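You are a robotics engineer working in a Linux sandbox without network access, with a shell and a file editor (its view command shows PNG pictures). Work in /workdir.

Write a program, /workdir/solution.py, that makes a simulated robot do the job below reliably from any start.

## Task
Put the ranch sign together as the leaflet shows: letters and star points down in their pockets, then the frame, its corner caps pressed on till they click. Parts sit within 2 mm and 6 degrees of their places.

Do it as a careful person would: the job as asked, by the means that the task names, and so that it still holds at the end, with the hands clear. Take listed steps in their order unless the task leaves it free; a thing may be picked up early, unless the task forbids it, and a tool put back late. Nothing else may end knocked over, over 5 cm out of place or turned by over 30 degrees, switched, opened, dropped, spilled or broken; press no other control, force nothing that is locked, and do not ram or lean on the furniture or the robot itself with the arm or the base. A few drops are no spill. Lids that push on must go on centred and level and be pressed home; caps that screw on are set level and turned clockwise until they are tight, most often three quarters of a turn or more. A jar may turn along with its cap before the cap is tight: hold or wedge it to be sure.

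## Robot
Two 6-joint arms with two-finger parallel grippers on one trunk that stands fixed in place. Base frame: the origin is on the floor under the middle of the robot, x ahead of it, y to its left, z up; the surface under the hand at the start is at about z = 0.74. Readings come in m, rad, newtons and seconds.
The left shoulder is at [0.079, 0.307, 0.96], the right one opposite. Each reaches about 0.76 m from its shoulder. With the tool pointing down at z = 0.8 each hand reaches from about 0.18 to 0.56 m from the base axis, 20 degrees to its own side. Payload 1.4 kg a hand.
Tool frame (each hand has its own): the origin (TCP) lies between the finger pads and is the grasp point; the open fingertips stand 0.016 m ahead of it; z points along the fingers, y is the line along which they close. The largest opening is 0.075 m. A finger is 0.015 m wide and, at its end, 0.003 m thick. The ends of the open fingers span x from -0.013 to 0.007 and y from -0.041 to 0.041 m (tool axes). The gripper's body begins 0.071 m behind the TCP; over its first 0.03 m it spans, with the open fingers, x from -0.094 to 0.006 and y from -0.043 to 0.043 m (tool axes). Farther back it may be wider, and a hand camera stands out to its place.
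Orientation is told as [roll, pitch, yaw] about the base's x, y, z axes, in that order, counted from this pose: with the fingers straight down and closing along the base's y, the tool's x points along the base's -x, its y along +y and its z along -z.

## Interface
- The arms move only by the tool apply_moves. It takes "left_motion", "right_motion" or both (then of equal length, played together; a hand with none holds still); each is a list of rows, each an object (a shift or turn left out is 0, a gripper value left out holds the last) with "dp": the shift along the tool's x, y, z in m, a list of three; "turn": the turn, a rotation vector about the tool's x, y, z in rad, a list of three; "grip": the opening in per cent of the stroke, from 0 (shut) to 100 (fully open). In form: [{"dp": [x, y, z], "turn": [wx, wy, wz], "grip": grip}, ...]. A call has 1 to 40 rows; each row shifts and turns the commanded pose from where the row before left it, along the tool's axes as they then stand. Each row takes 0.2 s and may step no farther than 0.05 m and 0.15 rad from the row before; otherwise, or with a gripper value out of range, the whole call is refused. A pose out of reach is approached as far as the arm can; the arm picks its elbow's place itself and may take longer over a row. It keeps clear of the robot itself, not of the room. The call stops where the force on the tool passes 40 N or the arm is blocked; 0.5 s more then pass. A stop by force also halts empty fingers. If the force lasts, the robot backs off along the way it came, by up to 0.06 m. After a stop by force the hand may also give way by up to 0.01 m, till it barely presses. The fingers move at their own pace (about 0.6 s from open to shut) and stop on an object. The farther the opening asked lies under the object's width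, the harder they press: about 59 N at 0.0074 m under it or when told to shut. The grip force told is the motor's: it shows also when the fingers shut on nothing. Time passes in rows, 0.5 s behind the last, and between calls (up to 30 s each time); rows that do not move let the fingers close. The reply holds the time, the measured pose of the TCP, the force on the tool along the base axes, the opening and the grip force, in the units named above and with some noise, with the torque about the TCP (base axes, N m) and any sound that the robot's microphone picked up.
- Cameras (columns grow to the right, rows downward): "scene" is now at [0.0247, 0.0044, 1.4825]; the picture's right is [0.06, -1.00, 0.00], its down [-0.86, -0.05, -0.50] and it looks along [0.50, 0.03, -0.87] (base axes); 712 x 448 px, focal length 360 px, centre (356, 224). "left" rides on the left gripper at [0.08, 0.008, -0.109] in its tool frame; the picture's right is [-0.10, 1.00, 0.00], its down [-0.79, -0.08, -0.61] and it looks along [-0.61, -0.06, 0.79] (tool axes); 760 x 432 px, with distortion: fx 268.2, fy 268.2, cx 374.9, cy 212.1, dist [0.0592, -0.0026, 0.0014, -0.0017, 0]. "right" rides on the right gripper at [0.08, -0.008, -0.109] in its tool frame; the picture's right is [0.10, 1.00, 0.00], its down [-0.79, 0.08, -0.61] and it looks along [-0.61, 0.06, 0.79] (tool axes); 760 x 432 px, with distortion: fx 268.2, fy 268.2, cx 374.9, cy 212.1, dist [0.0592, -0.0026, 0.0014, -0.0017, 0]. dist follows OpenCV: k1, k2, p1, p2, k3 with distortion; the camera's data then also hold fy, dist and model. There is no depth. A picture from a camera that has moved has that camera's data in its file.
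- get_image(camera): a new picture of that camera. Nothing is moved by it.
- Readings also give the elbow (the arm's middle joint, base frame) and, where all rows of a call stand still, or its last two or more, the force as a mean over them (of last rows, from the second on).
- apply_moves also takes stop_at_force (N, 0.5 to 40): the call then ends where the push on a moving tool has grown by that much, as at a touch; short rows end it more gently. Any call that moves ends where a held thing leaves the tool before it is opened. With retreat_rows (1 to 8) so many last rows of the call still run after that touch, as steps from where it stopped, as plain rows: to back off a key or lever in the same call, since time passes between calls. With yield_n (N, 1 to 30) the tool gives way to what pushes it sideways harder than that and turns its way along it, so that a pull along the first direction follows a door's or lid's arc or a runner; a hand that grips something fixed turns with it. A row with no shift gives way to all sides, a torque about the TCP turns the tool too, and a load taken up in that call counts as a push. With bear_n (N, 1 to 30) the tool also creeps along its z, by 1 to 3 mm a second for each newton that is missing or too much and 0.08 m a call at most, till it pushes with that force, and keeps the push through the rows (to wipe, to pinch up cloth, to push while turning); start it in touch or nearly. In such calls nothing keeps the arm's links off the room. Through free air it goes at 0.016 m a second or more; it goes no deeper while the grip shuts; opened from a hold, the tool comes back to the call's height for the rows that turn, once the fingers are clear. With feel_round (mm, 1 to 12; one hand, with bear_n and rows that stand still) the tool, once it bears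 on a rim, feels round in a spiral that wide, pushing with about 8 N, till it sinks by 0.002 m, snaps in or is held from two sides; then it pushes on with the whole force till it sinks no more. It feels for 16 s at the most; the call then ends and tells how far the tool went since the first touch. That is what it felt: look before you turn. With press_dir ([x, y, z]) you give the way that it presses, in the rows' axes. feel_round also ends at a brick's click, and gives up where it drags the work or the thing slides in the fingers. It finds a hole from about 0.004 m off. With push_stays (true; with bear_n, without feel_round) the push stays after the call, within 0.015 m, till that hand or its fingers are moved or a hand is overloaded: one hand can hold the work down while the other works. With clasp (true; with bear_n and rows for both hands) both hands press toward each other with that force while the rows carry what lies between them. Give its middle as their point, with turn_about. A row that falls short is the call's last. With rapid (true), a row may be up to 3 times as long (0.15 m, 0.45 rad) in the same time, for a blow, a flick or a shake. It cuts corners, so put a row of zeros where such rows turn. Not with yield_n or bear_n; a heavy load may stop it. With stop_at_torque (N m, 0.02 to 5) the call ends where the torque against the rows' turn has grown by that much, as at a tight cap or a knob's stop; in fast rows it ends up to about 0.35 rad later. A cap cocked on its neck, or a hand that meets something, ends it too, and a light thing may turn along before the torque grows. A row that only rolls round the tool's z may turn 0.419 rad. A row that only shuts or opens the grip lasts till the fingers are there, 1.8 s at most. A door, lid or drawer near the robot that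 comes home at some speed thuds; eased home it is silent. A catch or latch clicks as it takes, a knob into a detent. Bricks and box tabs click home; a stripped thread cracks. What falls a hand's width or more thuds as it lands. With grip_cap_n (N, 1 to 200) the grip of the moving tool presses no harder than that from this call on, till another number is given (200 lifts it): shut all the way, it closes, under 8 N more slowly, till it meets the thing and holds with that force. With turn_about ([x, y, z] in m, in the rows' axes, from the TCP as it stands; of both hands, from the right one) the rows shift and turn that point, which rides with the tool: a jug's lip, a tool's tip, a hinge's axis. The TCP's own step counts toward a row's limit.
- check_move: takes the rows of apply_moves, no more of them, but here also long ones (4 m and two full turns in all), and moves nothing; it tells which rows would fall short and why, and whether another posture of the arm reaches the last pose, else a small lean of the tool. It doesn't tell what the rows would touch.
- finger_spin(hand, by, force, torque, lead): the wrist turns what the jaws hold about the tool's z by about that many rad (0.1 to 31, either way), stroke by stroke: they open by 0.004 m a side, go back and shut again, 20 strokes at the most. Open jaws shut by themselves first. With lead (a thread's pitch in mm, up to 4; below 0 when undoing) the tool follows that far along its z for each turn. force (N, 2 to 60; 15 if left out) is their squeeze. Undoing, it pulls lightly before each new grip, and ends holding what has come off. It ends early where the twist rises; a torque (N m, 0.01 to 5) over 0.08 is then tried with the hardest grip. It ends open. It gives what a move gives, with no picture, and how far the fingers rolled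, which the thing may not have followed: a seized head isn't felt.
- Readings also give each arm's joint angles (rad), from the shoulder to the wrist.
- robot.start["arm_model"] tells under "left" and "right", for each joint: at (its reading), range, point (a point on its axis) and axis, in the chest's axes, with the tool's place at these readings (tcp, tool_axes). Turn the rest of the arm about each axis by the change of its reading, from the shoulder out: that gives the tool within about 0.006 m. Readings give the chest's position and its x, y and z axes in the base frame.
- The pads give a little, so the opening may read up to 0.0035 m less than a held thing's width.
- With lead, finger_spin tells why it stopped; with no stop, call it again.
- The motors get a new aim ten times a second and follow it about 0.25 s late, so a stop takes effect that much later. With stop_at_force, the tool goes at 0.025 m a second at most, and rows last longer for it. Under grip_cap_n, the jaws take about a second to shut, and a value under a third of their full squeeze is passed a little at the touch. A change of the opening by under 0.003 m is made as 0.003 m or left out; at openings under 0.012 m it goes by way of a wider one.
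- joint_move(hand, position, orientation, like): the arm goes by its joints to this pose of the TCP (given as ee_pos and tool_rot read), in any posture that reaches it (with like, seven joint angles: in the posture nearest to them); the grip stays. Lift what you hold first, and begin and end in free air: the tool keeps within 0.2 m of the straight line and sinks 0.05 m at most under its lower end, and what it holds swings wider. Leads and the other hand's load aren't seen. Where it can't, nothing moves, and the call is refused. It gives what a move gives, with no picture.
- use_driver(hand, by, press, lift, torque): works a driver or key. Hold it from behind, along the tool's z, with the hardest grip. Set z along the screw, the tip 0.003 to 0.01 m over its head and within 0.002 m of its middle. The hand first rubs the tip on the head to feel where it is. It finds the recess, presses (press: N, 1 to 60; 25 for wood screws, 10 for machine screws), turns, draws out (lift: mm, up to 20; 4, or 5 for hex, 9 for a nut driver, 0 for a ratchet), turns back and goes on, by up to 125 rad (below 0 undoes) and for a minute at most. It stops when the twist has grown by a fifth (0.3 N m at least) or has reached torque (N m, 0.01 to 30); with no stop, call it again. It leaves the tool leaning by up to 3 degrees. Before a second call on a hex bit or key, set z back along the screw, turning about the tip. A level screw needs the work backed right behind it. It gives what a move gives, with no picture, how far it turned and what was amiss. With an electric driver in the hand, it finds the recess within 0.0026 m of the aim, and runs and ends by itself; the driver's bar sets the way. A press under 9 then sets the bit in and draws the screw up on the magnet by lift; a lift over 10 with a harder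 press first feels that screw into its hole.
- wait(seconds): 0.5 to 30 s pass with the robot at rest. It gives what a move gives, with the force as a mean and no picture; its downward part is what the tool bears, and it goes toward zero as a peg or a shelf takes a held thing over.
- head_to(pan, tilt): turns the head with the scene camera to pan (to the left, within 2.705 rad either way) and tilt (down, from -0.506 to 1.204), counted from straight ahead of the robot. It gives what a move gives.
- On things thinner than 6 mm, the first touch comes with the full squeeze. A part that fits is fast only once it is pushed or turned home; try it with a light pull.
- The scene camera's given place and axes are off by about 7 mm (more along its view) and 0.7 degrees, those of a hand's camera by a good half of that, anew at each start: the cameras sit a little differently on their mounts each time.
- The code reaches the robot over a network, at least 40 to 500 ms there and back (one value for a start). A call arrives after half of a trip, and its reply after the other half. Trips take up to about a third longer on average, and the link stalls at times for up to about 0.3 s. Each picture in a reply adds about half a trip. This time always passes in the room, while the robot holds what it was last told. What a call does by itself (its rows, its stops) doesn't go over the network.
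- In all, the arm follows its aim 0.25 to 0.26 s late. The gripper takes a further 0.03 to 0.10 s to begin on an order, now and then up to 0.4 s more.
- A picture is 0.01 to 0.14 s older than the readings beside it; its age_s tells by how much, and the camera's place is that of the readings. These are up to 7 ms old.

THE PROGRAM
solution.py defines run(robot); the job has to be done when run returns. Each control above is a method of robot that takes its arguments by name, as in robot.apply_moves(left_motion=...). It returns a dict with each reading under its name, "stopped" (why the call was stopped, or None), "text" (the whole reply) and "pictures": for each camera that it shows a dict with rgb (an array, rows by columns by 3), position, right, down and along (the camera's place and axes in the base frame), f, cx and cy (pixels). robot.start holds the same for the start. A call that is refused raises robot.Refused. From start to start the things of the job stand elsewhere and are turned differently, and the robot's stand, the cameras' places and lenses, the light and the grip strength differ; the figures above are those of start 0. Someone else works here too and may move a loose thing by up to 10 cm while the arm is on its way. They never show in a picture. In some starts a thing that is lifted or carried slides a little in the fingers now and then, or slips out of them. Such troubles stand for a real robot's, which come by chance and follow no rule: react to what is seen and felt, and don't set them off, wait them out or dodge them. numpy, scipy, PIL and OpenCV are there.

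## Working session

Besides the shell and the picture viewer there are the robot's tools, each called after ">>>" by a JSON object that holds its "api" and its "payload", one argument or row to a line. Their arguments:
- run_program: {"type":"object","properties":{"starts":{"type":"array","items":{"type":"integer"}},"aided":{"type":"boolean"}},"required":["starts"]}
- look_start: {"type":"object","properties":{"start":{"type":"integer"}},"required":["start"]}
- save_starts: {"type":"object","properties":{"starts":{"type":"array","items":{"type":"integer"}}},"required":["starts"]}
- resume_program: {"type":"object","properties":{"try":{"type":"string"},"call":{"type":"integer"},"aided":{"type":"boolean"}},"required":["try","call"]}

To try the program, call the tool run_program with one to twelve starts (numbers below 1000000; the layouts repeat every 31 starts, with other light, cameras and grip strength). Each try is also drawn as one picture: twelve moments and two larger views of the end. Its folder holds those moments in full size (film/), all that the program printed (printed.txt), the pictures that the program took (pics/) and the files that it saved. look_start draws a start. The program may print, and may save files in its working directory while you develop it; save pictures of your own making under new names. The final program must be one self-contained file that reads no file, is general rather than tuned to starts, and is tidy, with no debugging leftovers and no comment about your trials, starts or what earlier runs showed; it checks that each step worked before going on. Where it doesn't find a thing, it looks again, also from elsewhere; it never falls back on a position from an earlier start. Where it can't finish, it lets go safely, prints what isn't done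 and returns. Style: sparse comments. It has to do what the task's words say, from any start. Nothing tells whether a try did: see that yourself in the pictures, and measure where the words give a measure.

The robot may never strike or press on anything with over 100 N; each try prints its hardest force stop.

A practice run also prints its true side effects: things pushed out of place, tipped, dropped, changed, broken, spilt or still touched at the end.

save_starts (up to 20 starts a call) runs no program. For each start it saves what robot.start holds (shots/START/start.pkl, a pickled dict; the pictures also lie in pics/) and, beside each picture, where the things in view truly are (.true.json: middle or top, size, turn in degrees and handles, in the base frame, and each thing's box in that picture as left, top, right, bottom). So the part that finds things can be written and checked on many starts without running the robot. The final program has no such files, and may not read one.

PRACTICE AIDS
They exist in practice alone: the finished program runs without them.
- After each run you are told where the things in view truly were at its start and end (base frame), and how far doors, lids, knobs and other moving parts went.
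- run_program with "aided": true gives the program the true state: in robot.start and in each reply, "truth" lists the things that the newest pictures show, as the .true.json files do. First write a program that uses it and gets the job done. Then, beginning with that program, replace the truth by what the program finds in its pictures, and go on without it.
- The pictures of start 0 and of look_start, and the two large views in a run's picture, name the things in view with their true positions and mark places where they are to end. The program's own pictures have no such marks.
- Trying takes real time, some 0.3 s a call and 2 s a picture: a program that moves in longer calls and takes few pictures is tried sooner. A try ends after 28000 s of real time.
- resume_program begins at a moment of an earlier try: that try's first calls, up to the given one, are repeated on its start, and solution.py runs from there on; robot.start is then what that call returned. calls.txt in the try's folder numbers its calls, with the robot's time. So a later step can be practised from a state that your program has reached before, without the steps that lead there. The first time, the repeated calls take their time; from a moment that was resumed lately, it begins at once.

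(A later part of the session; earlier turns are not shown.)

```bash
cd /workdir; cat src/f_bench.py src/h_plan.py
```

```text
# ---------------------------------------------------------------- what lies where

class Part:
    def __init__(self, kind, T):
        self.kind, self.T, self.place = kind, T, None

    @property
    def shape(self):
        return self.kind.shape if self.place is None else self.kind.sunk


def hull(points):
    return points[cv2.convexHull(np.float32(points), returnPoints=False)[:, 0]]


def outline_at(outline, T):
    return outline @ T[:2, :2].T + T[:2, 3]


class Block:
    """A convex obstacle with upright sides, under a level top and perhaps a slope (normal, offset)."""

    def __init__(self, corners, top, slope=None, give=0.0):
        P = self.corners = hull(np.array(corners, float))
        n = (np.roll(P, -1, 0) - P)[:, ::-1] * (1, -1)
        self.normals = n / np.linalg.norm(n, axis=1, keepdims=True)
        self.offsets, self.top, self.slope = (self.normals * P).sum(1) - give, top, slope

    def beside(self, X):
        return (X[..., :2] @ self.normals.T - self.offsets).max(-1)

    def gap(self, X):
        gap = np.maximum(self.beside(X), X[..., 2] - self.top)
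        return gap if self.slope is None else np.maximum(gap, X @ self.slope[0] - self.slope[1])


def level(T, z=None):
    return flat(T[0, 3], T[1, 3], T[2, 3] if z is None else z, yaw_of(T))


class Bench:
    """The board and the parts, in a frame that the board defines and that is close to the base frame."""

    def __init__(self, board):
        self.board, self.parts, self.others, self.leaflet = board, [], [], None

    def goal(self, kind, place):
        return self.board @ kind.places[place]

    def placed(self, kind):
        return {p.place: p for p in self.parts if p.kind is kind and p.place is not None}

    def loose(self, kinds=KINDS):
        return [p for p in self.parts if p.kind in kinds and p.place is None]

    def open_places(self, kind):
        return [k for k in range(len(kind.places)) if k not in self.placed(kind)]

    def floor(self, xy):
        u, v = np.abs(apply(inv(self.board), (xy[0], xy[1], 0))[:2])
        return FACE_Z if u < 0.160 and v < 0.114 else TABLE_Z

    def blocks(self, without=None):
        B = self.board
        blocks = [Block(outline_at(box(179, 133) * MM, B), FACE_Z - 0.008),
                  Block(outline_at(box(160, 114) * MM, B), FACE_Z - 0.001),
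                  Block(box(0.165, 0.43), 0.895),
                  Block(outline_at(box(0.1, 1) + (0.76, 0), B), 2.0)]
        blocks += [Block(outline_at(circle(4, x, y, 8) * MM, B), FACE_Z + PIN_TOP * MM) for x, y in PINS]
        blocks += [Block(outline_at(p.kind.outline, p.T), p.T[2, 3] + min(p.kind.height, 0.018),
                         give=0.002 * (p.place is not None)) for p in self.parts if p is not without]
        return blocks + self.others + [self.leaflet] * bool(self.leaflet)

    def scenery(self, camera, without=None):
        """Shapes in painting order as (shape, pose in the camera's frame, part); True stands for the board."""
        eye, back = camera[:3, 3], inv(camera)
        rank = {SHORT: 1, LONG: 2, CAP: 4}
        rows = [(-1, 0, BOARD, self.board, True)]
        rows += [(0 if p.place is None else rank.get(p.kind, 0), -norm(p.T[:3, 3] - eye), p.shape, p.T, p)
                 for p in self.parts if p is not without]
        for x, y in PINS:
            foot = 16 if int(y < 0) in self.placed(LONG) else 8 if int(x < 0) in self.placed(SHORT) else 0
            rows.append((3, 0, PIN[foot], self.board @ shift(x * MM, y * MM), True))
        return [(shape, back @ T, owner) for _, _, shape, T, owner in sorted(rows, key=lambda r: r[:2])]


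class Sight:
    """A picture of a hand's camera, with all that is expected in it."""

    def __init__(self, bench, arm):
        self.bench, self.arm, self.body = bench, arm, arm.body
        self.view = arm.picture()
        self.hand = [gripper_shape(outlines, arm.sign, arm.width) for outlines in (FINGERS, PALM)]
        keep_sight(self)  #DEV

    def expected(self, camera):
        arm, hand = self.arm, inv(self.body.mount())
        rows = self.bench.scenery(camera, arm.held) + [(self.hand[0], hand, arm)]
        if arm.held:
            rows.append((arm.held.shape, hand @ arm.grasp, arm.held))
        return [r for r in rows + [(self.hand[1], hand, arm)]
                if r[2] is arm or self.view.inside(self.view.project(apply(r[1], r[0].V)), -150).any()]

    def fit(self, owners, frame, cov, reaches, gap=2.0, camera=None):
        rows = self.expected(self.body.camera() if camera is None else camera)
        moving = [k for k, r in enumerate(rows) if any(r[2] is o for o in owners)]
        if not moving:
            return Fit(frame)
        return self.view.fit([r[:2] for r in rows], moving, frame, cov, reaches, gap)

    def own_hand(self):
        """Learns where the lens sits from the gripper's outline."""
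        body, hand = self.body, inv(self.body.mount())
        fit = self.view.fit([(shape, hand) for shape in self.hand], [0, 1], np.eye(4),
                            spread(2.5, 2.5, 4, 0.3, 0.3, 0.3), (24, 10, 3, 2))
        if fit.share > 0.5:
            seen = body.mount()
            noise = fit.cov + np.diag(spread(0.2, 0.2, 0.4, 0.06, 0.06, 0.06) ** 2)
            body.learn(lambda z: inv(body.mount(z)) @ seen, fit.T, noise)
        return fit.share > 0.5

    def board(self, tries=2):
        """Finds the board and learns from it where the arm is."""
        body, board = self.body, self.bench.board

        def seen(z):
            return inv(body.camera(z)) @ board

        cov = 2 * body.doubt(seen) + np.diag(spread(0.5, 0.5, 0.5, 0.1, 0.1, 0.1) ** 2)
        root, rng, best = np.linalg.cholesky(cov), np.random.default_rng(1), Fit(None)
        owners = [True] + [p for p in self.bench.parts if p.place is not None]
        unsure = np.sqrt(np.trace(cov[:3, :3])) > 0.008
        for k in range(tries):
            frame = seen(body.z) @ to_pose(0.6 * (k > 0) * root @ rng.standard_normal(6))
            reaches = (40, 20, 8, 3, 2) if unsure else (20, 8, 3, 2) if k else (8, 3, 2)
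            fit = self.fit(owners, frame, cov * (1 + 3 * (k > 0)), reaches, 4.0, board @ inv(frame))
            if fit.share > best.share and fit.count > 80:
                best = fit
            if best.share > 0.55:
                break
        before = body.hand(body.q)  #DEV
        if best.share > 0.42:
            body.learn(seen, best.T, 2 * best.cov)
        note('b%.2f/%d' % (best.share, best.count), *(('d%.1f' % (1e3 * norm((body.hand(body.q) - before)[:3, 3])),) if best.count else ()), end=' ')  #DEV
        return best.share > 0.42

    def lying(self, part):
        """Finds the marked part, and learns where it lies."""
        body = self.body

        def seen(z):
            return inv(body.camera(z)) @ body.marked(z)

        part.T, frame = body.marked(), seen(body.z)
        cov = 2 * body.doubt(seen) + np.diag(spread(0.7, 0.7, 0.7, 0.3, 0.3, 0.5 * bool(part.kind.period) + 0.01) ** 2)
        loose = 2 * np.sqrt(cov[:2, :2].trace() / 2 + cov[5, 5] * part.kind.radius ** 2 / 4)
        reach = int(np.clip(loose * self.view.f / max(frame[2, 3], 0.1), 8, 36))
        fit = self.fit([part], frame, cov, (reach, 8, 3, 2)[int(reach < 12):])
        if fit.share > 0.4:
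            ray = inv(frame)[:3, 3]
            noise = 2 * fit.cov + np.diag(spread(0.3, 0.3, 0.3, 2, 2, 0.5) ** 2)
            noise[:3, :3] += np.outer(ray, ray) * 0.025 ** 2
            body.learn(seen, fit.T, noise)
        note('p%.2f/%d' % (fit.share, fit.count), mmdeg(inv(part.T) @ body.marked())[[0, 1, 5]], end=' ')  #DEV
        part.T = body.marked()
        return fit.share > 0.4

    def in_hand(self):
        """Finds the held part between the pads, where it was taken or where it has slid to."""
        arm, mount = self.arm, self.body.mount()
        fits, arm.grasp = [], arm.taken
        for sigma, reaches in ((spread(1.5, 0.5, 1.5, 0.7, 2, 1), (8, 3, 2)), (spread(6, 1, 6, 2, 10, 3), (24, 8, 3, 2))):
            fits.append(self.fit([arm.held], inv(mount) @ arm.taken, carried(sigma, arm.taken), reaches))
            if fits[0].share > 0.65:
                break
        slid = fits[-1].share > fits[0].share + 0.1
        fit = fits[int(slid)]
        note('h' + '|'.join('%.2f' % f.share for f in fits), mmdeg(mount @ fit.T @ inv(arm.taken)), end=' ')  #DEV
        if fit.share > 0.25:
            arm.grasp = mount @ fit.T
            if slid:
                arm.taken = arm.grasp
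        return fit.share > 0.25

    def seated(self, part):
        """Whether the part shows just as it would at part.T, in its place."""
        arm, frame = self.arm, inv(self.body.camera()) @ part.T
        grasp, arm.grasp = arm.grasp, inv(arm.at) @ part.T
        free = bool(part.kind.period)
        fit = self.fit([part], frame, spread(1.5, 1.5, 1, 1, 1, 2 * free + 0.01), (7, 3, 2))
        arm.grasp = grasp
        X = part.shape.V[np.argsort(apply(frame, part.shape.V)[:, 2])[:80]]
        moved = self.view.project(apply(fit.T, X)) - self.view.project(apply(frame, X))
        off = (np.linalg.norm(moved, axis=1) * apply(frame, X)[:, 2]).max() / self.view.f
        note('s%.2f/%d off %.1f' % (fit.share, fit.count, off * 1e3), mmdeg(inv(frame) @ fit.T), end=' ')  #DEV
        return fit.share > 0.3 and off < 0.0015


# ---------------------------------------------------------------- grasps

PAD = np.array([(6.3, 15.5), (-4.5, 15.5), (-17.5, 1.6), (-52, -41), (6.3, -41)])
LEANS = (-30, -15, 0, 10, 20, 28, 35, 41, 46)
RISE = 0.045


def hand_points():
    """Points on the hand (tool axes), and the way each goes as the jaws open."""
    points = []
    for z in (15.5, 12, 8, 4, 0, -6, -16, -30, -45, -60):
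        back = np.interp(-z, -PAD[1:4, 1], PAD[1:4, 0])
        thick = np.interp(-z, (-15.5, 12, 54), (2.8, 7.4, 25))
        points += [(x, way * thick, z, way) for x in np.linspace(back, 6.3, 6 if z > -10 else 4) for way in (-1, 1)]
        points += [(x, 0, z, way) for x in (back, 6.3) for way in (-1, 1)]
    points += [(x, y, z, 0) for x in (-94, -45, 6) for y in (-50, 0, 50) for z in (-68, -120)]
    points += [(x, y, z, 0) for x in (66, 98) for y in (-24, 0, 24) for z in (-102, -130)]
    points += [(35, y, -125, 0) for y in (-15, 15)] + [(x, y, -185, 0) for x, y in circle(48, -44, 0, 6)]
    points = np.array(points, float)
    return points[:, :3] * MM, np.outer(points[:, 3], (0, 0.5, 0))


HAND_POINTS, HAND_OPENS = hand_points()


class Grasp:
    """A way to hold a part: the tool's pose in the part's frame, from figures in mm and degrees."""

    def __init__(self, x, y, heading, width, cost, tip, top, lean):
        self.lean, self.width, self.cost = lean * DEG, width * MM, cost + (lean / 45) ** 2
        ahead, up = ((PAD * (-1, 1)) @ rz(-self.lean)[:2, :2] * (1, -1)).T
        low = up.min()
        cut = [ahead[k - 1] + (ahead[k] - ahead[k - 1]) * (h - up[k - 1]) / (up[k] - up[k - 1])
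               for h in [low + 0.55 * (top - tip)] for k in range(len(up)) if (up[k] > h) != (up[k - 1] > h)]
        self.pinch = np.array([x, y, (tip + top) / 2]) * MM
        self.T = flat(x * MM, y * MM, tip * MM, heading * DEG) @ tool((-np.mean(cut) * MM, 0, -low * MM), 0, self.lean)

    def squeezed(self, seen):
        """The part's pose in the tool's frame once the pads have centred it and turned it square."""
        ideal = inv(self.T)
        point, turn = apply(seen, self.pinch), to_vec(seen @ self.T)[4]
        point[1] = apply(ideal, self.pinch)[1]
        return pose(ry(turn) @ ideal[:3, :3], point) @ shift(*-self.pinch)


def grasp_table(pinches, tip, top, turns=(0, 180)):
    return [Grasp(x, y, heading + turn, width, cost, tip - 2.5 * (lean > 38), top, lean)
            for x, y, heading, width, cost in pinches for turn in turns for lean in LEANS]


UPRIGHTS = [(0, 0, 90, 40, 0), (14.5, 0, 0, 52, 0.6), (-14.5, 0, 0, 52, 0.6)]
GRASPS = {kind: grasp_table(pinches, 7.5, 18) for kind, pinches in zip(LETTER_KINDS, (
    [(-1, 10, 90, 38, 0.2), (-14.5, 0, 0, 52, 0.6)],
    [(-s * 1.9, -19.8, 90 + s * 15.1, 40.5, 0.3) for s in (-1, 1)],
    UPRIGHTS, [(0, 13, 90, 40, 0.4), (0, -13, 90, 40, 0.4), (0, 0, 0, 52, 0)], UPRIGHTS))}
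GRASPS[STAR] = grasp_table([(-s * 1.7, -2.8, 90 + s * 17.7, 20.8, 0) for s in (-1, 1)], 9, 17)
GRASPS[SHORT] = grasp_table([(-40, 0, 0, 22, 0), (-65, 0, 0, 22, 0.6)], 6, 16, [0])
GRASPS[LONG] = grasp_table([(-85, 0, 0, 22, 0), (-110, 0, 0, 22, 0.8)], 6, 16, [0])
GRASPS[CAP] = grasp_table([(0, 0, 0, 19.8, 0)], 5.5, 12, [0])


class Entry:
    """A way into a pocket: tilted, one corner first, which then slides against its walls (mm and degrees).

    The part rises from that corner steeply in the direction across, and gently in the direction along.
    """

    def __init__(self, corner, across, along, steep=10, off=3.5):
        self.point, self.across, self.along = (np.array([*v, 0.0]) for v in (np.array(corner) * MM, across, along))
        slope = (steep * self.across + 4 * self.along) * DEG
        self.tilt, self.off = np.array([slope[1], -slope[0], 0]), off * MM
        self.hover, self.cost = self.pose(1, 1, 14, 1), 0
        self.stations = np.array([self.pose(1, 1, -1, 1), np.eye(4)])

    def pose(self, across, along, height, tilt, yaw=0.0):
        """The part's pose in its place's frame; height is the corner's, above the board's face."""
        spot = self.point + self.off * (across * self.across + along * self.along) + (0, 0, (POCKET + height) * MM)
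        return to_pose(np.r_[spot, tilt * self.tilt + (0, 0, yaw * DEG)]) @ shift(*-self.point)


class Threading:
    """A way onto a pin, for the hole whose mouth is at this point of the part (mm and degrees)."""

    def __init__(self, x, z, top, pitch=0, bank=0):
        self.point, self.top, self.pitch, self.bank = np.array([x, 0, z]) * MM, top * MM, pitch * DEG, bank * DEG
        self.depth = top - z if abs(bank) <= 5 else 5
        self.hover, self.cost = self.pose(0, 0, 10, 1), abs(bank) / 4 + (abs(bank) > 5)
        self.stations = np.array([self.pose(0, 0, 0, 1), self.pose(0, 0, -self.depth, 0)])

    def pose(self, x, y, height, tilt, yaw=0.0):
        """The part's pose in its place's frame; height is the mouth's, above the pin's top."""
        spot = (self.point[0] + x * MM, y * MM, self.top + height * MM)
        return pose(rz(yaw) @ ry(-tilt * self.pitch) @ rx(self.bank), spot) @ shift(*-self.point)


def corner_entries(x, y, signs=((-1, -1), (-1, 1), (1, -1), (1, 1))):
    return [Entry((a * x, b * y), (-a, 0), (0, -b)) for a, b in signs]


BANKS = (0, 3, -3, 5, -5, 9, -9, 13, -13, 17, -17)
ENTRIES = dict(zip(LETTER_KINDS, (
    corner_entries(20, 26, [(-1, -1), (-1, 1)]) + corner_entries(18, 19, [(1, 1)]),
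    [Entry((a * x, -26 * b), (-0.966 * a, -0.26), (-0.26 * a * b, 0.966 * b))
     for a in (-1, 1) for x, b in ((21, 1), (7, -1))],
    corner_entries(20, 26, [(-1, -1), (1, 1)]), corner_entries(20, 18), corner_entries(20, 26))))
ENTRIES[STAR] = [Entry((0, -23), (0, 1), (0, 0), 12, 7)]
ENTRIES[SHORT] = [Threading(-103, 0, PIN_TOP, 3, bank) for bank in BANKS]
ENTRIES[LONG] = [Threading(-149, 8, PIN_TOP, 3, bank) for bank in BANKS]
ENTRIES[CAP] = [Threading(0, 0, PIN_TOP - 16)]


# ---------------------------------------------------------------- routes

def room(blocks, T, opening):
    """The hand's clearance at each of these tool poses; what isn't a fingertip is held to a wider berth."""
    X = (HAND_POINTS + HAND_OPENS * np.reshape(opening, (-1, 1, 1))) @ T[:, :3, :3].transpose(0, 2, 1)
    X = X + T[:, None, :3, 3]
    gap, low, high = X[..., 2] - TABLE_Z + 0.002, X.min(1) - 0.02, X.max(1) + 0.02
    for block in blocks:
        near = ((low < (*block.corners.max(0), block.top)) & (high > (*block.corners.min(0), 0))).all(1)
        gap[near] = np.minimum(gap[near], block.gap(X[near]))
    return (gap - 0.004 * (HAND_POINTS[:, 2] < -0.02)).min(1)


def crowding(gap):
    return np.where(gap < -0.001, np.inf, 2 * np.maximum(1 - gap / 0.004, 0) ** 2)


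def strain(arm, T, lifts=(0, 0.03)):
    """What it costs the arm to work at these tool poses; infinite where it can't."""
    cost = 0
    for lift in lifts:
        q, slack = arm.body.rough(shift(z=lift) @ T)
        margin = np.minimum(q - JOINT_LOW, JOINT_HIGH - q).min(-1)
        cost = cost + np.where((slack < 0.004) | (margin < 0.05), np.inf,
                               np.maximum(1 - slack / 0.04, 0) ** 2 + np.maximum(1 - margin / 0.25, 0) ** 2)
    return cost / len(lifts) * 1.5


def twins(kind, T):
    """The poses in which the part looks the same."""
    return np.array([T @ pose(rz(a)) for a in np.arange(0, 2 * np.pi - 1e-6, kind.period or 10 * DEG)])


class Move:
    """One carry of a part: to its place, by one of the entries, or (with no place) to a spot on the way."""

    def __init__(self, part, arm, grasp, start, end, place=None, entries=()):
        self.part, self.arm, self.grasp, self.start, self.end = part, arm, grasp, start, end
        self.place, self.entries = place, entries


class Planner:
    """Weighs all ways to bring a part to a place, directly or set down between for another grasp."""

    RELAY, YAWS = 1.5, 18

    def __init__(self, bench, arms, part, sour):
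        self.bench, self.part, self.kind, self.blocks = bench, part, part.kind, bench.blocks(part)
        self.holds = [(arm, grasp) for arm in arms for grasp in GRASPS[part.kind]]
        self.arms, self.tools = arms, np.array([grasp.T for _, grasp in self.holds])
        self.widths = np.array([grasp.width for _, grasp in self.holds])
        self.own = np.array([grasp.cost + sour[arm, grasp] for arm, grasp in self.holds])
        self.starts = twins(part.kind, part.T)
        self.taking = self.costs(self.starts, 0.008)
        self.ends = [(place, T) for place in bench.open_places(part.kind)
                     for T in twins(part.kind, bench.goal(part.kind, place))]
        self.entering = self.entry_costs()
        self.placing = self.entering.min((1, 2))

    def costs(self, poses, spare=None):
        """The cost of each hold with the part at each pose; with spare, also of the room round the open hand."""
        T = poses.reshape(-1, 4, 4) @ self.tools[:, None]
        cost = np.vstack([strain(arm, half) for arm, half in zip(self.arms, np.split(T, len(self.arms)))])
        if spare is not None:
            h, k = np.nonzero(np.isfinite(cost))
            cost[h, k] += crowding(room(self.blocks, T[h, k], self.widths[h] + spare))
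        return cost.reshape(-1, *poses.shape[:-2])

    def entry_costs(self):
        entries, placed = ENTRIES[self.kind], self.bench.placed(self.kind)
        poses = np.array([[T @ entry.stations for entry in entries] for _, T in self.ends])
        cost = np.maximum(self.costs(poses[:, :, 0], 0), self.costs(poses[:, :, 1], 0.003))
        cost += np.array([entry.cost for entry in entries])
        cost += np.array([(grasp.lean / (32 * DEG)) ** 2 for _, grasp in self.holds])[:, None, None]
        if self.kind is STAR and placed:
            cost += np.array([2.0 * all((place + k) % 5 not in placed for k in (-1, 1)) for place, _ in self.ends])[:, None]
        return cost

    def spots(self):
        """Poses on bare table or board, and how unhandy each is."""
        B, cell = self.bench.board, 0.002
        free = np.zeros((500, 700), np.uint8)

        def cells(X):
            return np.round(outline_at(X, inv(B)) / cell + (350, 250)).astype(np.int32)

        def paint(corners, value):
            cv2.fillConvexPoly(free, cells(corners), value)

        for outline, value in ((TABLE, 1), (box(0.179, 0.133), 0), (box(0.160, 0.114), 1)):
            paint(outline_at(outline, B), value)
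        for kind in LETTER_KINDS + [STAR]:
            for T in kind.places:
                paint(hull(outline_at(kind.outline, B @ T)), 0)
        for block in self.blocks[2:]:
            paint(block.corners, 0)
        paint(box(0.21, 1), 0)
        free = cv2.distanceTransform(free, cv2.DIST_L2, 3) * cell
        grid = np.mgrid[-380:381:40, -180:141:40].reshape(2, -1).T * MM
        middles = [xy for xy in outline_at(grid, B) if free[tuple(cells(xy)[::-1])] > 0.025]
        poses = np.array([[flat(*xy, self.bench.floor(xy), yaw_of(B) + 2 * np.pi * k / self.YAWS)
                           for k in range(self.YAWS)] for xy in middles])
        P = hull(self.kind.outline)
        rim = np.vstack([np.linspace(a, b, 2 + int(norm(b - a) / 0.012)) for a, b in zip(P, np.roll(P, 1, 0))])
        at = cells(rim @ poses[..., :2, :2].swapaxes(-1, -2) + poses[..., None, :2, 3])
        gap = free[at[..., 1].clip(0, 499), at[..., 0].clip(0, 699)].min(-1)
        away = np.linalg.norm(poses[..., :2, 3] - B[:2, 3], axis=-1)
        return poses, np.where(gap < 0.012, np.inf, 2 * np.maximum(1 - gap / 0.028, 0) ** 2 + 2 * away)

    def relay(self):
        """The cheapest start of a route by way of one or two spots: (cost, hold, spot's pose)."""
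        poses, unhandy = self.spots()
        cost = self.costs(poses) + unhandy / 2
        checked, copies = np.zeros(cost.shape, bool), round(2 * np.pi / self.kind.period) if self.kind.period else self.YAWS
        first = self.own + self.taking.min(1) + self.RELAY

        def onward(rest):
            best = (cost + (self.own + rest)[:, None, None]).min(0)
            return np.tile(best.reshape(len(poses), copies, -1).min(1), copies)

        for _ in range(30):
            twice = (cost + onward(self.placing)).min((1, 2)) + 2 * self.RELAY
            total = cost + onward(np.minimum(self.placing, twice)) + first[:, None, None]
            h, spot, yaw = np.unravel_index(total.argmin(), total.shape)
            if checked[h, spot, yaw] or not np.isfinite(total[h, spot, yaw]):
                break
            hs, yaws = np.nonzero(np.isfinite(cost[:, spot]))
            cost[hs, spot, yaws] += crowding(room(self.blocks, poses[spot, yaws] @ self.tools[hs], self.widths[hs] + 0.008))
            checked[:, spot] = True
        return total[h, spot, yaw] if checked[h, spot, yaw] else np.inf, h, poses[spot, yaw]

    def best(self):
        if not np.isfinite(self.taking.min() + self.placing.min()):
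            return None
        direct = self.own + self.taking.min(1) + self.placing
        h = direct.argmin()
        self.total = direct[h]  #DEV
        if direct[h] > (self.own + self.taking.min(1)).min() + (self.own + self.placing).min() + self.RELAY + 0.3:
            cost, hold, spot = self.relay()
            if cost < direct[h]:
                self.total = cost  #DEV
                return Move(self.part, *self.holds[hold], self.starts[self.taking[hold].argmin()], spot)
        if not np.isfinite(direct[h]):
            return None
        k = self.entering[h].min(1).argmin()
        costs = self.entering[h, k]
        entries = [ENTRIES[self.kind][e] for e in np.argsort(costs) if costs[e] < costs.min() + 0.6]
        place, end = self.ends[k]
        return Move(self.part, *self.holds[h], self.starts[self.taking[h].argmin()], end, place, entries)
```

```bash
cd /workdir; cat src/g_survey.py; cat dev/devblock.py dev/build.py
```

```text
# ---------------------------------------------------------------- the table from the head's camera

CELL = 0.002
TABLE = np.array([(-0.64, -0.218), (0.64, -0.218), (0.64, 0.46), (-0.64, 0.46)])


def ramp(x, zero, one):
    return np.clip((x - zero) / (one - zero), 0, 1).astype(np.float32)


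def disc(size):
    return cv2.getStructuringElement(cv2.MORPH_ELLIPSE, (size, size))


def blobs(mask, least):
    _, labels, stats, _ = cv2.connectedComponentsWithStats(mask.astype(np.uint8))
    return [np.argwhere(labels == k)[:, ::-1] for k in np.argsort(-stats[:, 4]) if k and stats[k, 4] >= least]


class Chart:
    """A picture laid flat on a level plane; columns run along x and rows along y."""

    def __init__(self, view, camera, low, high, z, cell=CELL):
        self.eye, self.low, self.z, self.cell = camera[:3, 3], np.array(low), z, cell
        self.xy = np.stack(np.meshgrid(*(np.arange(a, b, cell) for a, b in zip(low, high))), -1)
        uv = view.project(apply(inv(camera), np.insert(self.xy, 2, z, -1)))
        self.rgb, self.seen = view.read(uv, view.rgb), view.inside(uv)

    def cast(self, X, z):
        """Where the rays through these points meet another height."""
        return self.eye + (X - self.eye) * (z - self.eye[2]) / (X[..., 2:] - self.eye[2])

    def cells(self, X):
        return (self.cast(X, self.z)[..., :2] - self.low) / self.cell

    def point(self, cell, z):
        return self.cast(np.insert(self.low + np.array(cell) * self.cell, 2, self.z, -1), z)

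    def cover(self, X, grow=0):
        mask = np.zeros(self.seen.shape, np.uint8)
        cv2.fillConvexPoly(mask, np.round(hull(self.cells(X))).astype(np.int32), 1)
        return cv2.dilate(mask, disc(1 + 2 * grow)) > 0

    def turned(self, image, yaw):
        """The image turned so that the direction yaw runs along its rows, and the way back."""
        size = int(np.hypot(*image.shape))
        M = np.c_[rz(yaw)[:2, :2], np.array(image.shape[::-1]) / 2 - rz(yaw)[:2, :2] @ (size / 2, size / 2)]
        return cv2.warpAffine(image, M, (size, size), flags=cv2.INTER_LINEAR | cv2.WARP_INVERSE_MAP), M


def best_of(score):
    _, top, _, at = cv2.minMaxLoc(score)
    return top, np.array(at, float)


def find_board(view):
    chart = Chart(view, view.told, (0.22, -0.4), (0.85, 0.5), FACE_Z, 0.004)
    r, g, b = np.moveaxis(chart.rgb / np.median(chart.rgb[chart.seen], 0), -1, 0)
    brown, found = np.float32((r > 1.25 * b) & (r > 1.1 * g) & chart.seen), []
    for yaw in np.arange(-120, -59, 4) * DEG:
        image, back = chart.turned(brown, yaw)
        top, at = best_of(2 * cv2.blur(image, (89, 67)) - cv2.blur(image, (99, 77)))
        found.append((top, yaw, *chart.point(back @ (*at, 1), FACE_Z)))
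    _, yaw, x, y, z = max(found)
    return flat(x, y, z, yaw)


class Survey:
    """Finds the loose parts, and whatever else stands on the table, by their colours and outlines."""

    def __init__(self, view, bench=None, hands=()):
        self.view, self.bench = view, bench or Bench(find_board(view))
        self.camera = self.aim_camera(bench is None)
        if self.camera is None:
            return
        bench = self.bench
        table = apply(bench.board, np.insert(TABLE, 2, TABLE_Z - FACE_Z, 1))
        chart = self.chart = Chart(view, self.camera, table.min(0)[:2] - 0.05, table.max(0)[:2] + 0.03, FACE_Z)
        self.known = chart.cover(table) | chart.cover(table + (0, 0, 0.018)) & chart.seen
        self.board = chart.cover(apply(bench.board, BOARD.V), 1)
        r, g, b = np.moveaxis(chart.rgb / self.table_grey(), -1, 0)
        brightest = np.maximum(r, np.maximum(g, b))
        self.cream, self.red = ramp(np.minimum(g, b), 1.12, 1.42), ramp(r - 1.9 * g + 0.5 * b, -0.1, 0.2)
        self.wood = ramp(r - b, 0.25, 0.5) * ramp(g, 0.7, 0.9) * ramp(np.abs(b / (g + 0.01) - 0.68), 0.17, 0.1)
        self.dark = ramp(brightest, 0.72, 0.5) * ramp(r - b, 0.2, 0.08)
        self.vivid = brightest - np.minimum(r, np.minimum(g, b)) > 0.35
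        self.known &= cv2.morphologyEx(np.uint8(brightest < 0.62) * ~self.board, cv2.MORPH_OPEN, disc(17)) == 0
        bench.leaflet = self.find_leaflet() or bench.leaflet
        if bench.leaflet:
            self.known &= ~chart.cover(bench.leaflet.sheet, 2)
        for points in hands:
            self.known &= ~chart.cover(points, 3)
        for part in bench.parts:
            if part.place is not None:
                self.known &= ~chart.cover(apply(part.T, part.kind.shape.V), 1)

    def aim_camera(self, first):
        """Where the camera is, by the board's outline. The first picture fixes the board's own place."""
        bench, told = self.bench, self.view.told
        rows = [row for row in bench.scenery(told) if row[2] is True or row[2].place is not None]
        fit = self.view.fit([row[:2] for row in rows], range(len(rows)), inv(told) @ bench.board,
                            spread(15, 15, 8, 0.7, 0.7, 2), (16, 8, 3, 2), 3)
        if fit.share < 0.4:
            return None
        if first:
            bench.board = level(told @ fit.T, FACE_Z)
        return bench.board @ inv(fit.T)

    def table_grey(self):
        rgb, free = self.chart.rgb, self.known & ~self.board
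        grey = np.median(rgb[free], 0)
        n = rgb / grey
        bare = np.float32(free & (np.ptp(n, axis=-1) < 0.15) & (n[..., 1] > 0.6) & (n[..., 1] < 1.25))
        return (cv2.blur(rgb * bare[..., None], (41, 41)) + 0.1 * grey) / (cv2.blur(bare, (41, 41)) + 0.1)[..., None]

    def find_leaflet(self):
        """The upright white sheet, as an obstacle that leans back from its foot."""
        view, chart = self.view, self.chart
        grey = np.median(chart.rgb[self.known & ~self.board], 0)
        white = np.uint8((view.even > np.minimum(1.35 * grey, 235)).all(-1))
        white[int(0.62 * view.h):] = 0
        for pixels in blobs(white, 1500)[:3]:
            outline = np.float32(hull(pixels))
            quad = cv2.approxPolyDP(outline, 0.03 * cv2.arcLength(outline, True), True)[:, 0]
            if len(quad) != 4:
                continue
            quad = quad[np.argsort(-quad[:, 1])]
            rays = apply(self.camera, np.c_[(quad - view.c) / view.f, np.ones(4)])
            A, B, C, D = chart.cast(rays, TABLE_Z)
            if not 0.2 < norm(A - B) < 0.6 or norm(A + B - 2 * self.bench.board[:3, 3]) > 0.9:
                continue
            top = np.clip(chart.eye[2] - (chart.eye[2] - TABLE_Z) * norm(A - B) / norm(C - D), 0.9, 1.1)
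            C, D = chart.cast(rays[2:], top)
            along = (B - A) / norm(B - A)
            normal = np.cross(along, (C + D - A - B) / 2)
            normal *= np.sign(normal @ (chart.eye - A)) / norm(normal)
            back = -0.25 * normal[:2] / norm(normal[:2])
            feet = [A[:2] - 0.005 * along[:2], B[:2] + 0.005 * along[:2]]
            block = Block(feet + [p + back for p in feet], top, (normal, normal @ A + 0.005))
            block.sheet = np.array([A, B, C, D])
            return block

    def stencil(self, kind, T, origin, size):
        """Weights for a part's look at T: for its top or whole outline, and against a rim round it."""
        X, fine = apply(T, kind.shape.V), np.zeros((4 * size, 4 * size), np.uint8)
        cells = self.chart.cells(X) - origin
        loops = [cells[loop] for loop in kind.shape.faces[-1][0]] if kind in LETTER_KINDS else [hull(cells)]
        cv2.fillPoly(fine, [np.round(4 * loop + 1.5).astype(np.int32) for loop in loops], 255)
        inside = cv2.GaussianBlur(cv2.resize(fine, (size, size), interpolation=cv2.INTER_AREA) / np.float32(255),
                                  (0, 0), 0.6)
        weights = (2 * inside - 1) * cv2.dilate(np.uint8(inside > 0.5), disc(7))
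        return np.float32(weights / np.abs(weights).sum())

    def small_parts(self, kinds, colour):
        """Candidates as (score, part) at each patch of this colour."""
        chart, found = self.chart, []
        size = 2 * int(kinds[0].radius / CELL + 9)
        field = np.pad((2 * colour - 1) * self.known, size)
        solid = cv2.morphologyEx(np.uint8(colour * self.known > 0.5), cv2.MORPH_OPEN, disc(3))
        for cells in blobs(cv2.morphologyEx(solid, cv2.MORPH_CLOSE, disc(5)), 25)[:14]:
            middle = cells.mean(0).round()
            low, high = np.minimum(cells.min(0) + 3, middle - 6), np.maximum(cells.max(0) - 3, middle + 6)
            (x0, y0), (x1, y1) = (low + size // 2).astype(int), (high + 3 * size // 2).astype(int)
            floor = self.bench.floor(chart.point(middle, FACE_Z + 0.01))
            spot = chart.point(middle, floor + 0.012)
            for kind in kinds:
                yaws = np.arange(0, kind.period or 1e-6, 7.5 * DEG)
                scores = np.array([cv2.matchTemplate(field[y0:y1, x0:x1], self.stencil(
                    kind, flat(*spot[:2], floor, yaw), middle - size // 2, size), cv2.TM_CCORR) for yaw in yaws])
                for _ in range(1 + int(len(cells) * CELL ** 2 > 2.2 * kind.radius ** 2) * 2):
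                    k, j, i = np.unravel_index(scores.argmax(), scores.shape)
                    at = chart.point(low + (i, j), floor + 0.012)
                    found.append((scores[k, j, i], Part(kind, flat(*at[:2], floor, yaws[k]))))
                    scores[:, max(j - 6, 0):j + 7, max(i - 6, 0):i + 7] = -1
        return found

    def rails(self):
        chart, found = self.chart, []
        face = chart.cover(apply(self.bench.board, np.insert(box(0.16, 0.114), 2, 0, 1)), 0)
        field = np.float32((2 * self.wood - 1) * (self.known & (face | ~self.board)))
        field = cv2.resize(field, None, fx=0.5, fy=0.5, interpolation=cv2.INTER_AREA)
        for yaw in np.arange(0, 180, 1.5) * DEG:
            image, back = chart.turned(field, yaw)
            for kind in (LONG, SHORT):
                n = 2 * int(kind.outline[:, 0].max() / CELL / 2) + 1
                inside, longer, wider = (cv2.boxFilter(image, -1, size, normalize=False)
                                         for size in ((n, 5), (n + 12, 5), (n, 9)))
                score = (0.5 * inside / (5 * n) - 0.3 * (longer - inside) / 60 - 0.2 * (wider - inside) / (4 * n))
                score[inside < 0.3 * 5 * n] = 0
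                for _ in range(3):
                    top, at = best_of(score)
                    if top < 0.4:
                        break
                    cv2.rectangle(score, tuple((at - (n, 3)).astype(int)), tuple((at + (n, 3)).astype(int)), 0, -1)
                    cell = 2 * (back @ (*at, 1)) + 0.5
                    floor = self.bench.floor(chart.point(cell, FACE_Z + 0.016))
                    found.append((top, Part(kind, flat(*chart.point(cell, floor + 0.016)[:2], floor, yaw))))
        return found

    def loose_parts(self):
        """The best candidates that don't overlap, no more of a kind than are still to be placed."""
        found = (self.small_parts(LETTER_KINDS, self.cream) + self.small_parts([STAR], self.red)
                 + self.small_parts([CAP], self.dark) + self.rails())
        parts, taken = [], np.zeros(self.known.shape, bool)
        for score, part in sorted(found, key=lambda row: -row[0]):
            kind = part.kind
            if score < 0.45 or sum(p.kind is kind for p in parts) + len(self.bench.placed(kind)) >= len(kind.places):
                continue
            cover = self.chart.cover(apply(part.T, np.insert(kind.outline, 2, kind.height, 1)))
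            if (cover & taken).sum() < 0.25 * cover.sum():
                part.score = score  #DEV
                parts.append(part)
                taken |= cover
        return parts

    def obstacles(self, parts):
        chart, rest = self.chart, (self.vivid | (self.cream > 0.5)) & self.known & ~self.board
        for part in parts:
            rest &= ~chart.cover(apply(part.T, part.kind.shape.V), 4)
        things = [chart.point(cells, TABLE_Z + 0.012)[:, :2] for cells in blobs(cv2.erode(np.uint8(rest), disc(3)), 60)]
        return [Block(grown(hull(P), 0.003), TABLE_Z + 0.045) for P in things]


# ================================================================ DEV ONLY
import os, sys, pickle, time, traceback
np.set_printoptions(suppress=True, precision=3, linewidth=200)
_OUT, _LOG, _SIGHTS, _STATE = None, [], [], {}
def note(*a, **k):
    print(*[str(x).replace('  ', ' ').replace('  ', ' ') if isinstance(x, np.ndarray) else x for x in a], **k, file=_OUT, flush=True)
def mmdeg(T): return (to_vec(T) / spread(1, 1, 1, 1, 1, 1)).round(1)
def dev_stages(S): return [S[k] for k in _CFG.get('stages', range(5))]
def keep_sight(s):
    b, a = s.bench, s.arm
    _SIGHTS.append(dict(n=len(_LOG), side=a.side, z=a.body.z.copy(), P=a.body.P.copy(), q=a.body.q.copy(), spot=a.body.spot, width=a.width,
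                        grasp=a.grasp, taken=a.taken, held=b.parts.index(a.held) if a.held in b.parts else None, board=b.board,
                        parts=[(p.kind.name, p.T, p.place) for p in b.parts], by=sys._getframe(2).f_code.co_name))
    note('#%d' % len(_LOG), end=' ')
_NAMES = {'wooden %s letter' % k.name.lower(): k for k in LETTER_KINDS}
_NAMES.update({'star point': STAR, 'short frame rail': SHORT, 'long frame rail': LONG, 'corner cap': CAP})
def truth_of(part, goal):
    T = [t for t in _LOG[-1]['reply'].get('truth', []) if _NAMES.get(t['name']) is part.kind]
    if not T: return ''
    t = min(T, key=lambda t: norm(t['centre'] - goal[:3, 3]))
    return 'TRUTH z%.3f tilt %s' % (t['centre'][2], t['tilt']) if norm(t['centre'] - goal[:3, 3]) < .04 else ''
class Logged:
    def __init__(s, robot): s.robot, s.start, s.Refused = robot, robot.start, robot.Refused
    def __getattr__(s, name):
        def f(**k):
            r = getattr(s.robot, name)(**k); c = dict(r)
            if c.get('pictures'): c['pictures'] = {n: {a: b for a, b in p.items() if a != 'rgb'} for n, p in c['pictures'].items()}
            _LOG.append(dict(name=name, args=k, reply=c))
            if r.get('stopped'): note('STOP', r['stopped'][:150])
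            if r.get('sound'): note('SOUND', r['sound'], end=' ')
            return r
        return f
_run = run
def run(robot):
    global _OUT
    _OUT, t0 = open('out.txt', 'w'), time.time()
    try: _run(Logged(robot))
    except Exception: traceback.print_exc(file=_OUT); print('CRASH')
    finally:
        note('\nreal', round(time.time() - t0), 'cpu', round(time.process_time()), 'clock', max(l['reply'].get('clock', 0) for l in _LOG))
        pickle.dump(dict(log=_LOG, sights=_SIGHTS), open('log.pkl', 'wb'))
import glob,sys,re
src=''.join(open(f).read() for f in sorted(glob.glob('/workdir/src/*.py')))
if sys.argv[1]=='final':
    src=''.join(l for l in src.splitlines(True) if not l.rstrip().endswith('#DEV')).replace('dev_stages(STAGES)','STAGES').replace('except Trouble as trouble:  #','except Trouble:  #')
else:
    src="import os\nos.environ['OMP_NUM_THREADS']=os.environ['OPENBLAS_NUM_THREADS']='1'\n"+src+open('/workdir/dev/devblock.py').read()+'_CFG = dict(%s)\n'%(sys.argv[2] if len(sys.argv)>2 else '')
open('/workdir/solution.py','w').write(src); compile(src,'solution.py','exec'); print(len(src.splitlines()),'lines')
```

```bash
cd /workdir; cat src/d_view.py src/b_mesh.py
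```

```text
# ---------------------------------------------------------------- pictures

FINE = 4
HALF = 3
NEAR = 0.012
VIVID = np.float32(2 * np.eye(3) - 1 / 3)


def clip_near(P):
    out = []
    for a, b in zip(P, np.roll(P, -1, 0)):
        if a[2] >= NEAR:
            out.append(a)
        if (a[2] >= NEAR) != (b[2] >= NEAR):
            out.append(a + (b - a) * (NEAR - a[2]) / (b[2] - a[2]))
    return np.array(out)


class Fit:
    """A fitted pose, with its covariance, the share of its edges that were seen, and their number."""

    def __init__(self, T, cov=None, share=0.0, count=0):
        self.T, self.cov, self.share, self.count = T, cov, share, count


class View:
    """A picture in which shapes are fitted by their edges. Poses are in the camera's frame."""

    def __init__(self, pic):
        self.rgb = np.asarray(pic["rgb"], np.float32)
        self.soft = cv2.GaussianBlur(self.rgb, (0, 0), 0.6) @ VIVID
        self.h, self.w = self.rgb.shape[:2]
        self.f, self.c = pic["f"], np.array([pic["cx"], pic["cy"]])
        self.dist = np.array(pic.get("dist", np.zeros(5)), float)
        self.told = tidy(pose(np.array([pic["right"], pic["down"], pic["along"]]).T, pic["position"]))
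        self.even = self.read(np.stack(np.meshgrid(np.arange(self.w), np.arange(self.h)), -1), self.rgb)

    def project(self, X):
        return X[..., :2] / np.maximum(X[..., 2:], 1e-4) * self.f + self.c

    def distort(self, uv):
        x, y = np.moveaxis((uv - self.c) / self.f, -1, 0)
        k1, k2, p1, p2, k3 = self.dist
        r = np.minimum(x * x + y * y, 9)
        g = 1 + r * (k1 + r * (k2 + r * k3))
        return np.stack([x * g + 2 * p1 * x * y + p2 * (r + 2 * x * x),
                         y * g + p1 * (r + 2 * y * y) + 2 * p2 * x * y], -1) * self.f + self.c

    def read(self, uv, image=None):
        raw = self.distort(uv).astype(np.float32)
        return cv2.remap(self.soft if image is None else image, raw, None, cv2.INTER_CUBIC,
                         borderMode=cv2.BORDER_REPLICATE)

    def inside(self, uv, edge=2):
        raw = self.distort(uv)
        return ((raw >= edge) & (raw <= (self.w - 1 - edge, self.h - 1 - edge))).all(-1)

    def paint(self, items):
        """Face numbers, FINE times finer than the picture; later items cover earlier ones."""
        ids = np.zeros((self.h * FINE, self.w * FINE), np.uint16)
        firsts, colours, first = [], [np.array([[140.0, 135, 128]])], 1
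        for shape, T in items:
            X, eye = apply(T, shape.V), inv(T)[:3, 3]
            uv = self.project(X)
            fine = np.round(((uv + 0.5) * FINE - 0.5).clip(-1e5, 1e5) * 16).astype(np.int32)
            away = shape.centres - eye
            front = (away * shape.normals).sum(1) < 0
            for f in np.lexsort((-(away ** 2).sum(1), shape.layers)):
                if not front[f]:
                    continue
                loops = []
                for loop in shape.faces[f][0]:
                    if X[loop, 2].min() >= NEAR:
                        loops.append(fine[loop])
                    elif X[loop, 2].max() > NEAR:
                        cut = self.project(clip_near(X[loop]))
                        loops.append(np.round(((cut + 0.5) * FINE - 0.5) * 16).astype(np.int32))
                if loops:
                    cv2.fillPoly(ids, loops, int(first + f), cv2.LINE_8, 4)
            firsts.append(first)
            colours.append(shape.colours)
            first += len(shape.faces)
        return ids, firsts + [first], np.vstack(colours)

    def tint(self, ids, colours, uv, trust):
        """The faces' colours as this picture shows them round the points uv."""
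        small, near = ids[FINE // 2::FINE, FINE // 2::FINE], np.zeros((self.h, self.w), np.uint8)
        near[uv[:, 1].astype(int).clip(0, self.h - 1), uv[:, 0].astype(int).clip(0, self.w - 1)] = 1
        cross = cv2.getStructuringElement(cv2.MORPH_CROSS, (3, 3))
        pure = (cv2.erode(small, cross) == cv2.dilate(small, cross)) & (cv2.dilate(near, np.ones((15, 15))) > 0)
        k, seen = small[pure], self.even[pure]
        n = np.bincount(k, minlength=len(colours))[:, None]
        total = np.stack([np.bincount(k, seen[:, c], len(colours)) for c in range(3)], 1)
        colours = colours + trust * (total - n * colours) / (n + 12)
        if n[0] > 50:
            colours[0] = np.median(seen[k == 0], 0)
        return colours

    def edge_points(self, shape, T, gap):
        eye = inv(T)[:3, 3]
        front = ((shape.centres - eye) * shape.normals).sum(1) < 0
        a, b, f, g = shape.edges.T
        live = np.flatnonzero(np.where(shape.soft, front[f] != front[g], front[f] | front[g]))
        A, B = shape.V[a[live]], shape.V[b[live]]
        depth = np.maximum(apply(T, (A + B) / 2)[:, 2], 0.1)
        n = np.maximum(np.linalg.norm(B - A, axis=1) * self.f / depth / gap, 1).astype(int)
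        e = np.repeat(np.arange(len(live)), n)
        s = (np.arange(n.sum()) - np.repeat(np.cumsum(n) - n, n) + 0.5) / n[e]
        return live[e], A[e] + (B - A)[e] * s[:, None], (B - A)[e]

    def measure(self, items, moving, reach, gap, trust):
        """Slides the painted profile of each edge point across the picture and scores each shift."""
        ids, firsts, colours = self.paint(items)
        rows = []
        for k in moving:
            shape, T = items[k]
            edge, P, along = self.edge_points(shape, T, gap)
            rows.append(np.c_[apply(T, P), along @ T[:3, :3].T, shape.edges[edge, 2:] + firsts[k]])
        rows = np.vstack(rows)
        rows = rows[(rows[:, 2] > 0.03) & self.inside(self.project(rows[:, :3]), 5)]
        if len(rows) < 6:
            return None
        X = rows[:, :3]
        uv = self.project(X)
        colours = self.tint(ids, colours, uv, trust) @ VIVID
        t = self.project(X + 0.01 * rows[:, 3:6]) - uv
        t /= np.linalg.norm(t, axis=1, keepdims=True) + 1e-12
        n = t[:, ::-1] * (1, -1)

        def grid(across):
            return (uv[:, None, None] + n[:, None, None] * across[:, None, None]
                    + t[:, None, None] * np.array([-1.0, 0, 1])[:, None])

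        across = np.arange(-(HALF + 1) * 4, (HALF + 1) * 4 + 1) / 4
        fine = np.round((grid(across) + 0.5) * FINE - 0.5).astype(int)
        faces = ids[fine[..., 1].clip(0, self.h * FINE - 1), fine[..., 0].clip(0, self.w * FINE - 1)]
        middle = faces[:, np.abs(across) <= 0.5, 1]
        keep = ((middle == rows[:, 6:7]) | (middle == rows[:, 7:8])).any(1)
        model, m = colours[faces].mean(2), len(across) // 2
        model[:, m - 1], model[:, m + 1] = model[:, m - 2], model[:, m + 2]
        model[:, m] = (model[:, m - 2] + model[:, m + 2]) / 2
        model = 4 * gaussian_filter1d(model, 4 * 0.95, axis=1, order=1, mode="nearest")[:, 4:-4:2]
        taper = np.cos(np.linspace(-1.2, 1.2, model.shape[1]))[:, None] ** 2
        power = (model ** 2 * taper).sum((1, 2))
        keep &= power > 40
        if keep.sum() < 6:
            return None
        X, uv, n, t, model, power = (v[keep] for v in (X, uv, n, t, model, power))
        spots = grid(np.arange(-(reach + HALF) * 2 - 1, (reach + HALF) * 2 + 2) / 2)
        seen = self.read(spots.reshape(len(X), -1, 2)).reshape(len(X), -1, 3, 3).mean(2)
        seen = np.lib.stride_tricks.sliding_window_view(seen[:, 2:] - seen[:, :-2], model.shape[1], axis=1)
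        dot = np.einsum("jdck,jkc->jd", seen, (model * taper).astype(np.float32))
        own = np.einsum("jdck,jdck,k->jd", seen, seen, taper[:, 0].astype(np.float32))
        score = dot / np.sqrt(power[:, None] * (own + 0.04 * power[:, None] + 25))
        return X, n, score.clip(0, 1) ** 2, dot / np.sqrt(power[:, None])

    def slopes(self, X, n, frame):
        """How far each edge point moves across its edge as the frame shifts and turns."""
        z = X[:, 2:]
        g = np.c_[n, -(n * X[:, :2]).sum(1, keepdims=True) / z] * self.f / z
        g = g @ frame[:3, :3]
        return np.c_[g, np.cross(apply(inv(frame), X), g)]

    @staticmethod
    def peaks(score, strength, expect, width):
        reach = (score.shape[1] - 1) / 4
        at = np.arange(score.shape[1]) / 2 - reach
        top = np.zeros(score.shape, bool)
        top[:, 1:-1] = (strength[:, 1:-1] >= strength[:, :-2]) & (strength[:, 1:-1] > strength[:, 2:])
        k = (top * score * np.exp(-0.5 * ((at - expect[:, None]) / width) ** 2)).argmax(1).clip(1, len(at) - 2)
        j = np.arange(len(k))
        a, b, c = strength[j, k - 1], strength[j, k], strength[j, k + 1]
        off = at[k] + (0.25 * (a - c) / np.minimum(a - 2 * b + c, -1e-6)).clip(-0.5, 0.5)
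        return off, score[j, k] * top[j, k], b

    def fit(self, items, moving, frame, sigma, reaches=(6, 3, 2), gap=4.0):
        """Moves the items numbered in moving, which ride on frame, onto their edges in the picture."""
        items, total, rng, frame = list(items), np.zeros(6), np.random.default_rng(0), tidy(frame)
        info = np.diag(1 / sigma ** 2) if sigma.ndim == 1 else np.linalg.inv(sigma)
        root, start, result = np.linalg.cholesky(np.linalg.inv(info)), frame, Fit(frame)
        for turn, reach in enumerate(reaches):
            found = self.measure(items, moving, reach, gap * (1 + (reach > 8)), 1 if turn and reach <= 3 else 0.3)
            if found is None:
                return Fit(frame)
            X, n, score, strength = found
            J, step = self.slopes(X, n, frame), np.zeros(6)
            if reach > 4:
                step = self.search(J, score, reach, root * (1 if turn == 0 else 0.4), rng)
            for width in (2.0, 1.2, 0.8, 0.6):
                off, quality, contrast = self.peaks(score, strength, J @ step, 1.5 * width)
                miss = off - J @ step
                w = quality ** 2 / (0.16 + (4 / np.maximum(contrast, 1)) ** 2) / (1 + (miss / width) ** 2) ** 2 / 2
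                H = J.T * w @ J + info
                step = np.linalg.solve(H, J.T * w @ off - info @ total)
            move = frame @ to_pose(step) @ inv(frame)
            frame = tidy(move @ frame)
            total = to_vec(inv(start) @ frame)
            for k in moving:
                items[k] = (items[k][0], move @ items[k][1])
            good = (quality > 0.45) & (np.abs(off - J @ step) < 0.8)
            result = Fit(frame, np.linalg.inv(H), float(good.mean()), int(good.sum()))
        return result

    @staticmethod
    def search(J, score, reach, root, rng):
        rows, best, size = np.arange(len(J))[:, None], np.zeros((6, 1)), 1.0
        back = np.linalg.inv(root)
        weight = np.sqrt((J @ np.linalg.inv(J.T @ J + back.T @ back) * J).sum(1))
        weight /= weight.sum() + 1e-12
        scale = min(1.0, 0.6 * reach / np.median(np.linalg.norm(J @ root, axis=1)))
        for blur, count in ((reach / 5, 1500), (reach / 8, 600), (reach / 14, 400), (0.6, 300)):
            field = gaussian_filter1d(maximum_filter1d(score ** 2, 1 + 2 * int(blur), 1), 2 * max(blur, 0.6), 1)
            field = np.pad(field, ((0, 0), (1, 1)))
            tries = np.c_[best, best[:, rng.integers(best.shape[1], size=count)]
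                          + scale * size * root @ rng.standard_normal((6, count))]
            k = np.round(2 * (J @ tries + reach) + 1).astype(int).clip(0, field.shape[1] - 1)
            value = weight @ field[rows, k] - 0.003 * ((back @ tries) ** 2).sum(0)
            best, size = tries[:, np.argsort(-value)[:8]], size * 0.45
        return best[:, 0]


# ---------------------------------------------------------------- shapes

class Shape:
    """Flat faces in painting order (by layer, then from far to near)."""

    def __init__(self):
        self.V, self.faces = np.zeros((0, 3)), []

    def points(self, P):
        self.V = np.vstack([self.V, P])
        return list(range(len(self.V) - len(P), len(self.V)))

    def face(self, loops, colour, layer, smooth=False):
        self.faces.append((loops, colour, layer, smooth))

    def ring(self, outline, z):
        return self.points(np.c_[outline, np.full(len(outline), z)] * MM)

    def band(self, low, high, colour, layer, smooth=False):
        for k in range(len(low)):
            self.face([[low[k - 1], low[k], high[k], high[k - 1]]], colour, layer, smooth)

    def prism(self, outline, z0, z1, top, side, layer=0, holes=(), hole_z=None, hole_side=None):
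        loops = []
        for k, line in enumerate([outline, *holes]):
            line = np.array(line, float)[::-1 if k else 1]
            loops.append(self.ring(line, z1))
            low = self.ring(line, hole_z if k and hole_z is not None else z0)
            self.band(low, loops[-1], hole_side if k and hole_side else side, layer, is_round(line))
        self.face(loops, top, layer + 1)
        return self

    def lathe(self, profile, colour, top, layer=0, at=(0, 0)):
        rings = [self.ring(circle(r, *at), z) for r, z in profile]
        for low, high in zip(rings, rings[1:]):
            self.band(low, high, colour, layer, True)
        self.face([rings[-1]], top, layer + 1, top == colour)
        return self

    def done(self):
        normals, sides = [], {}
        for f, (loops, *_) in enumerate(self.faces):
            P = self.V[loops[0]]
            n = np.cross(P, np.roll(P, -1, 0)).sum(0)
            normals.append(n / norm(n))
            for loop in loops:
                for a, b in zip(loop, loop[1:] + loop[:1]):
                    sides.setdefault((min(a, b), max(a, b)), []).append(f)
        self.normals = np.array(normals)
        self.centres = np.array([self.V[f[0][0]].mean(0) for f in self.faces])
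        self.colours = np.array([f[1] for f in self.faces], float)
        self.layers = np.array([f[2] for f in self.faces])
        self.edges = np.array([(a, b, f[0], f[-1]) for (a, b), f in sides.items()])
        smooth = np.array([f[3] for f in self.faces])
        f, g = self.edges[:, 2:].T
        self.soft = smooth[f] & smooth[g] & (f != g)
        return self


def circle(r, x=0.0, y=0.0, n=20):
    a = np.arange(n) * 2 * np.pi / n
    return np.c_[x + r * np.cos(a), y + r * np.sin(a)]


def is_round(line):
    return len(line) == 20


def box(x, y):
    return np.array([(-x, -y), (x, -y), (x, y), (-x, y)], float)
```

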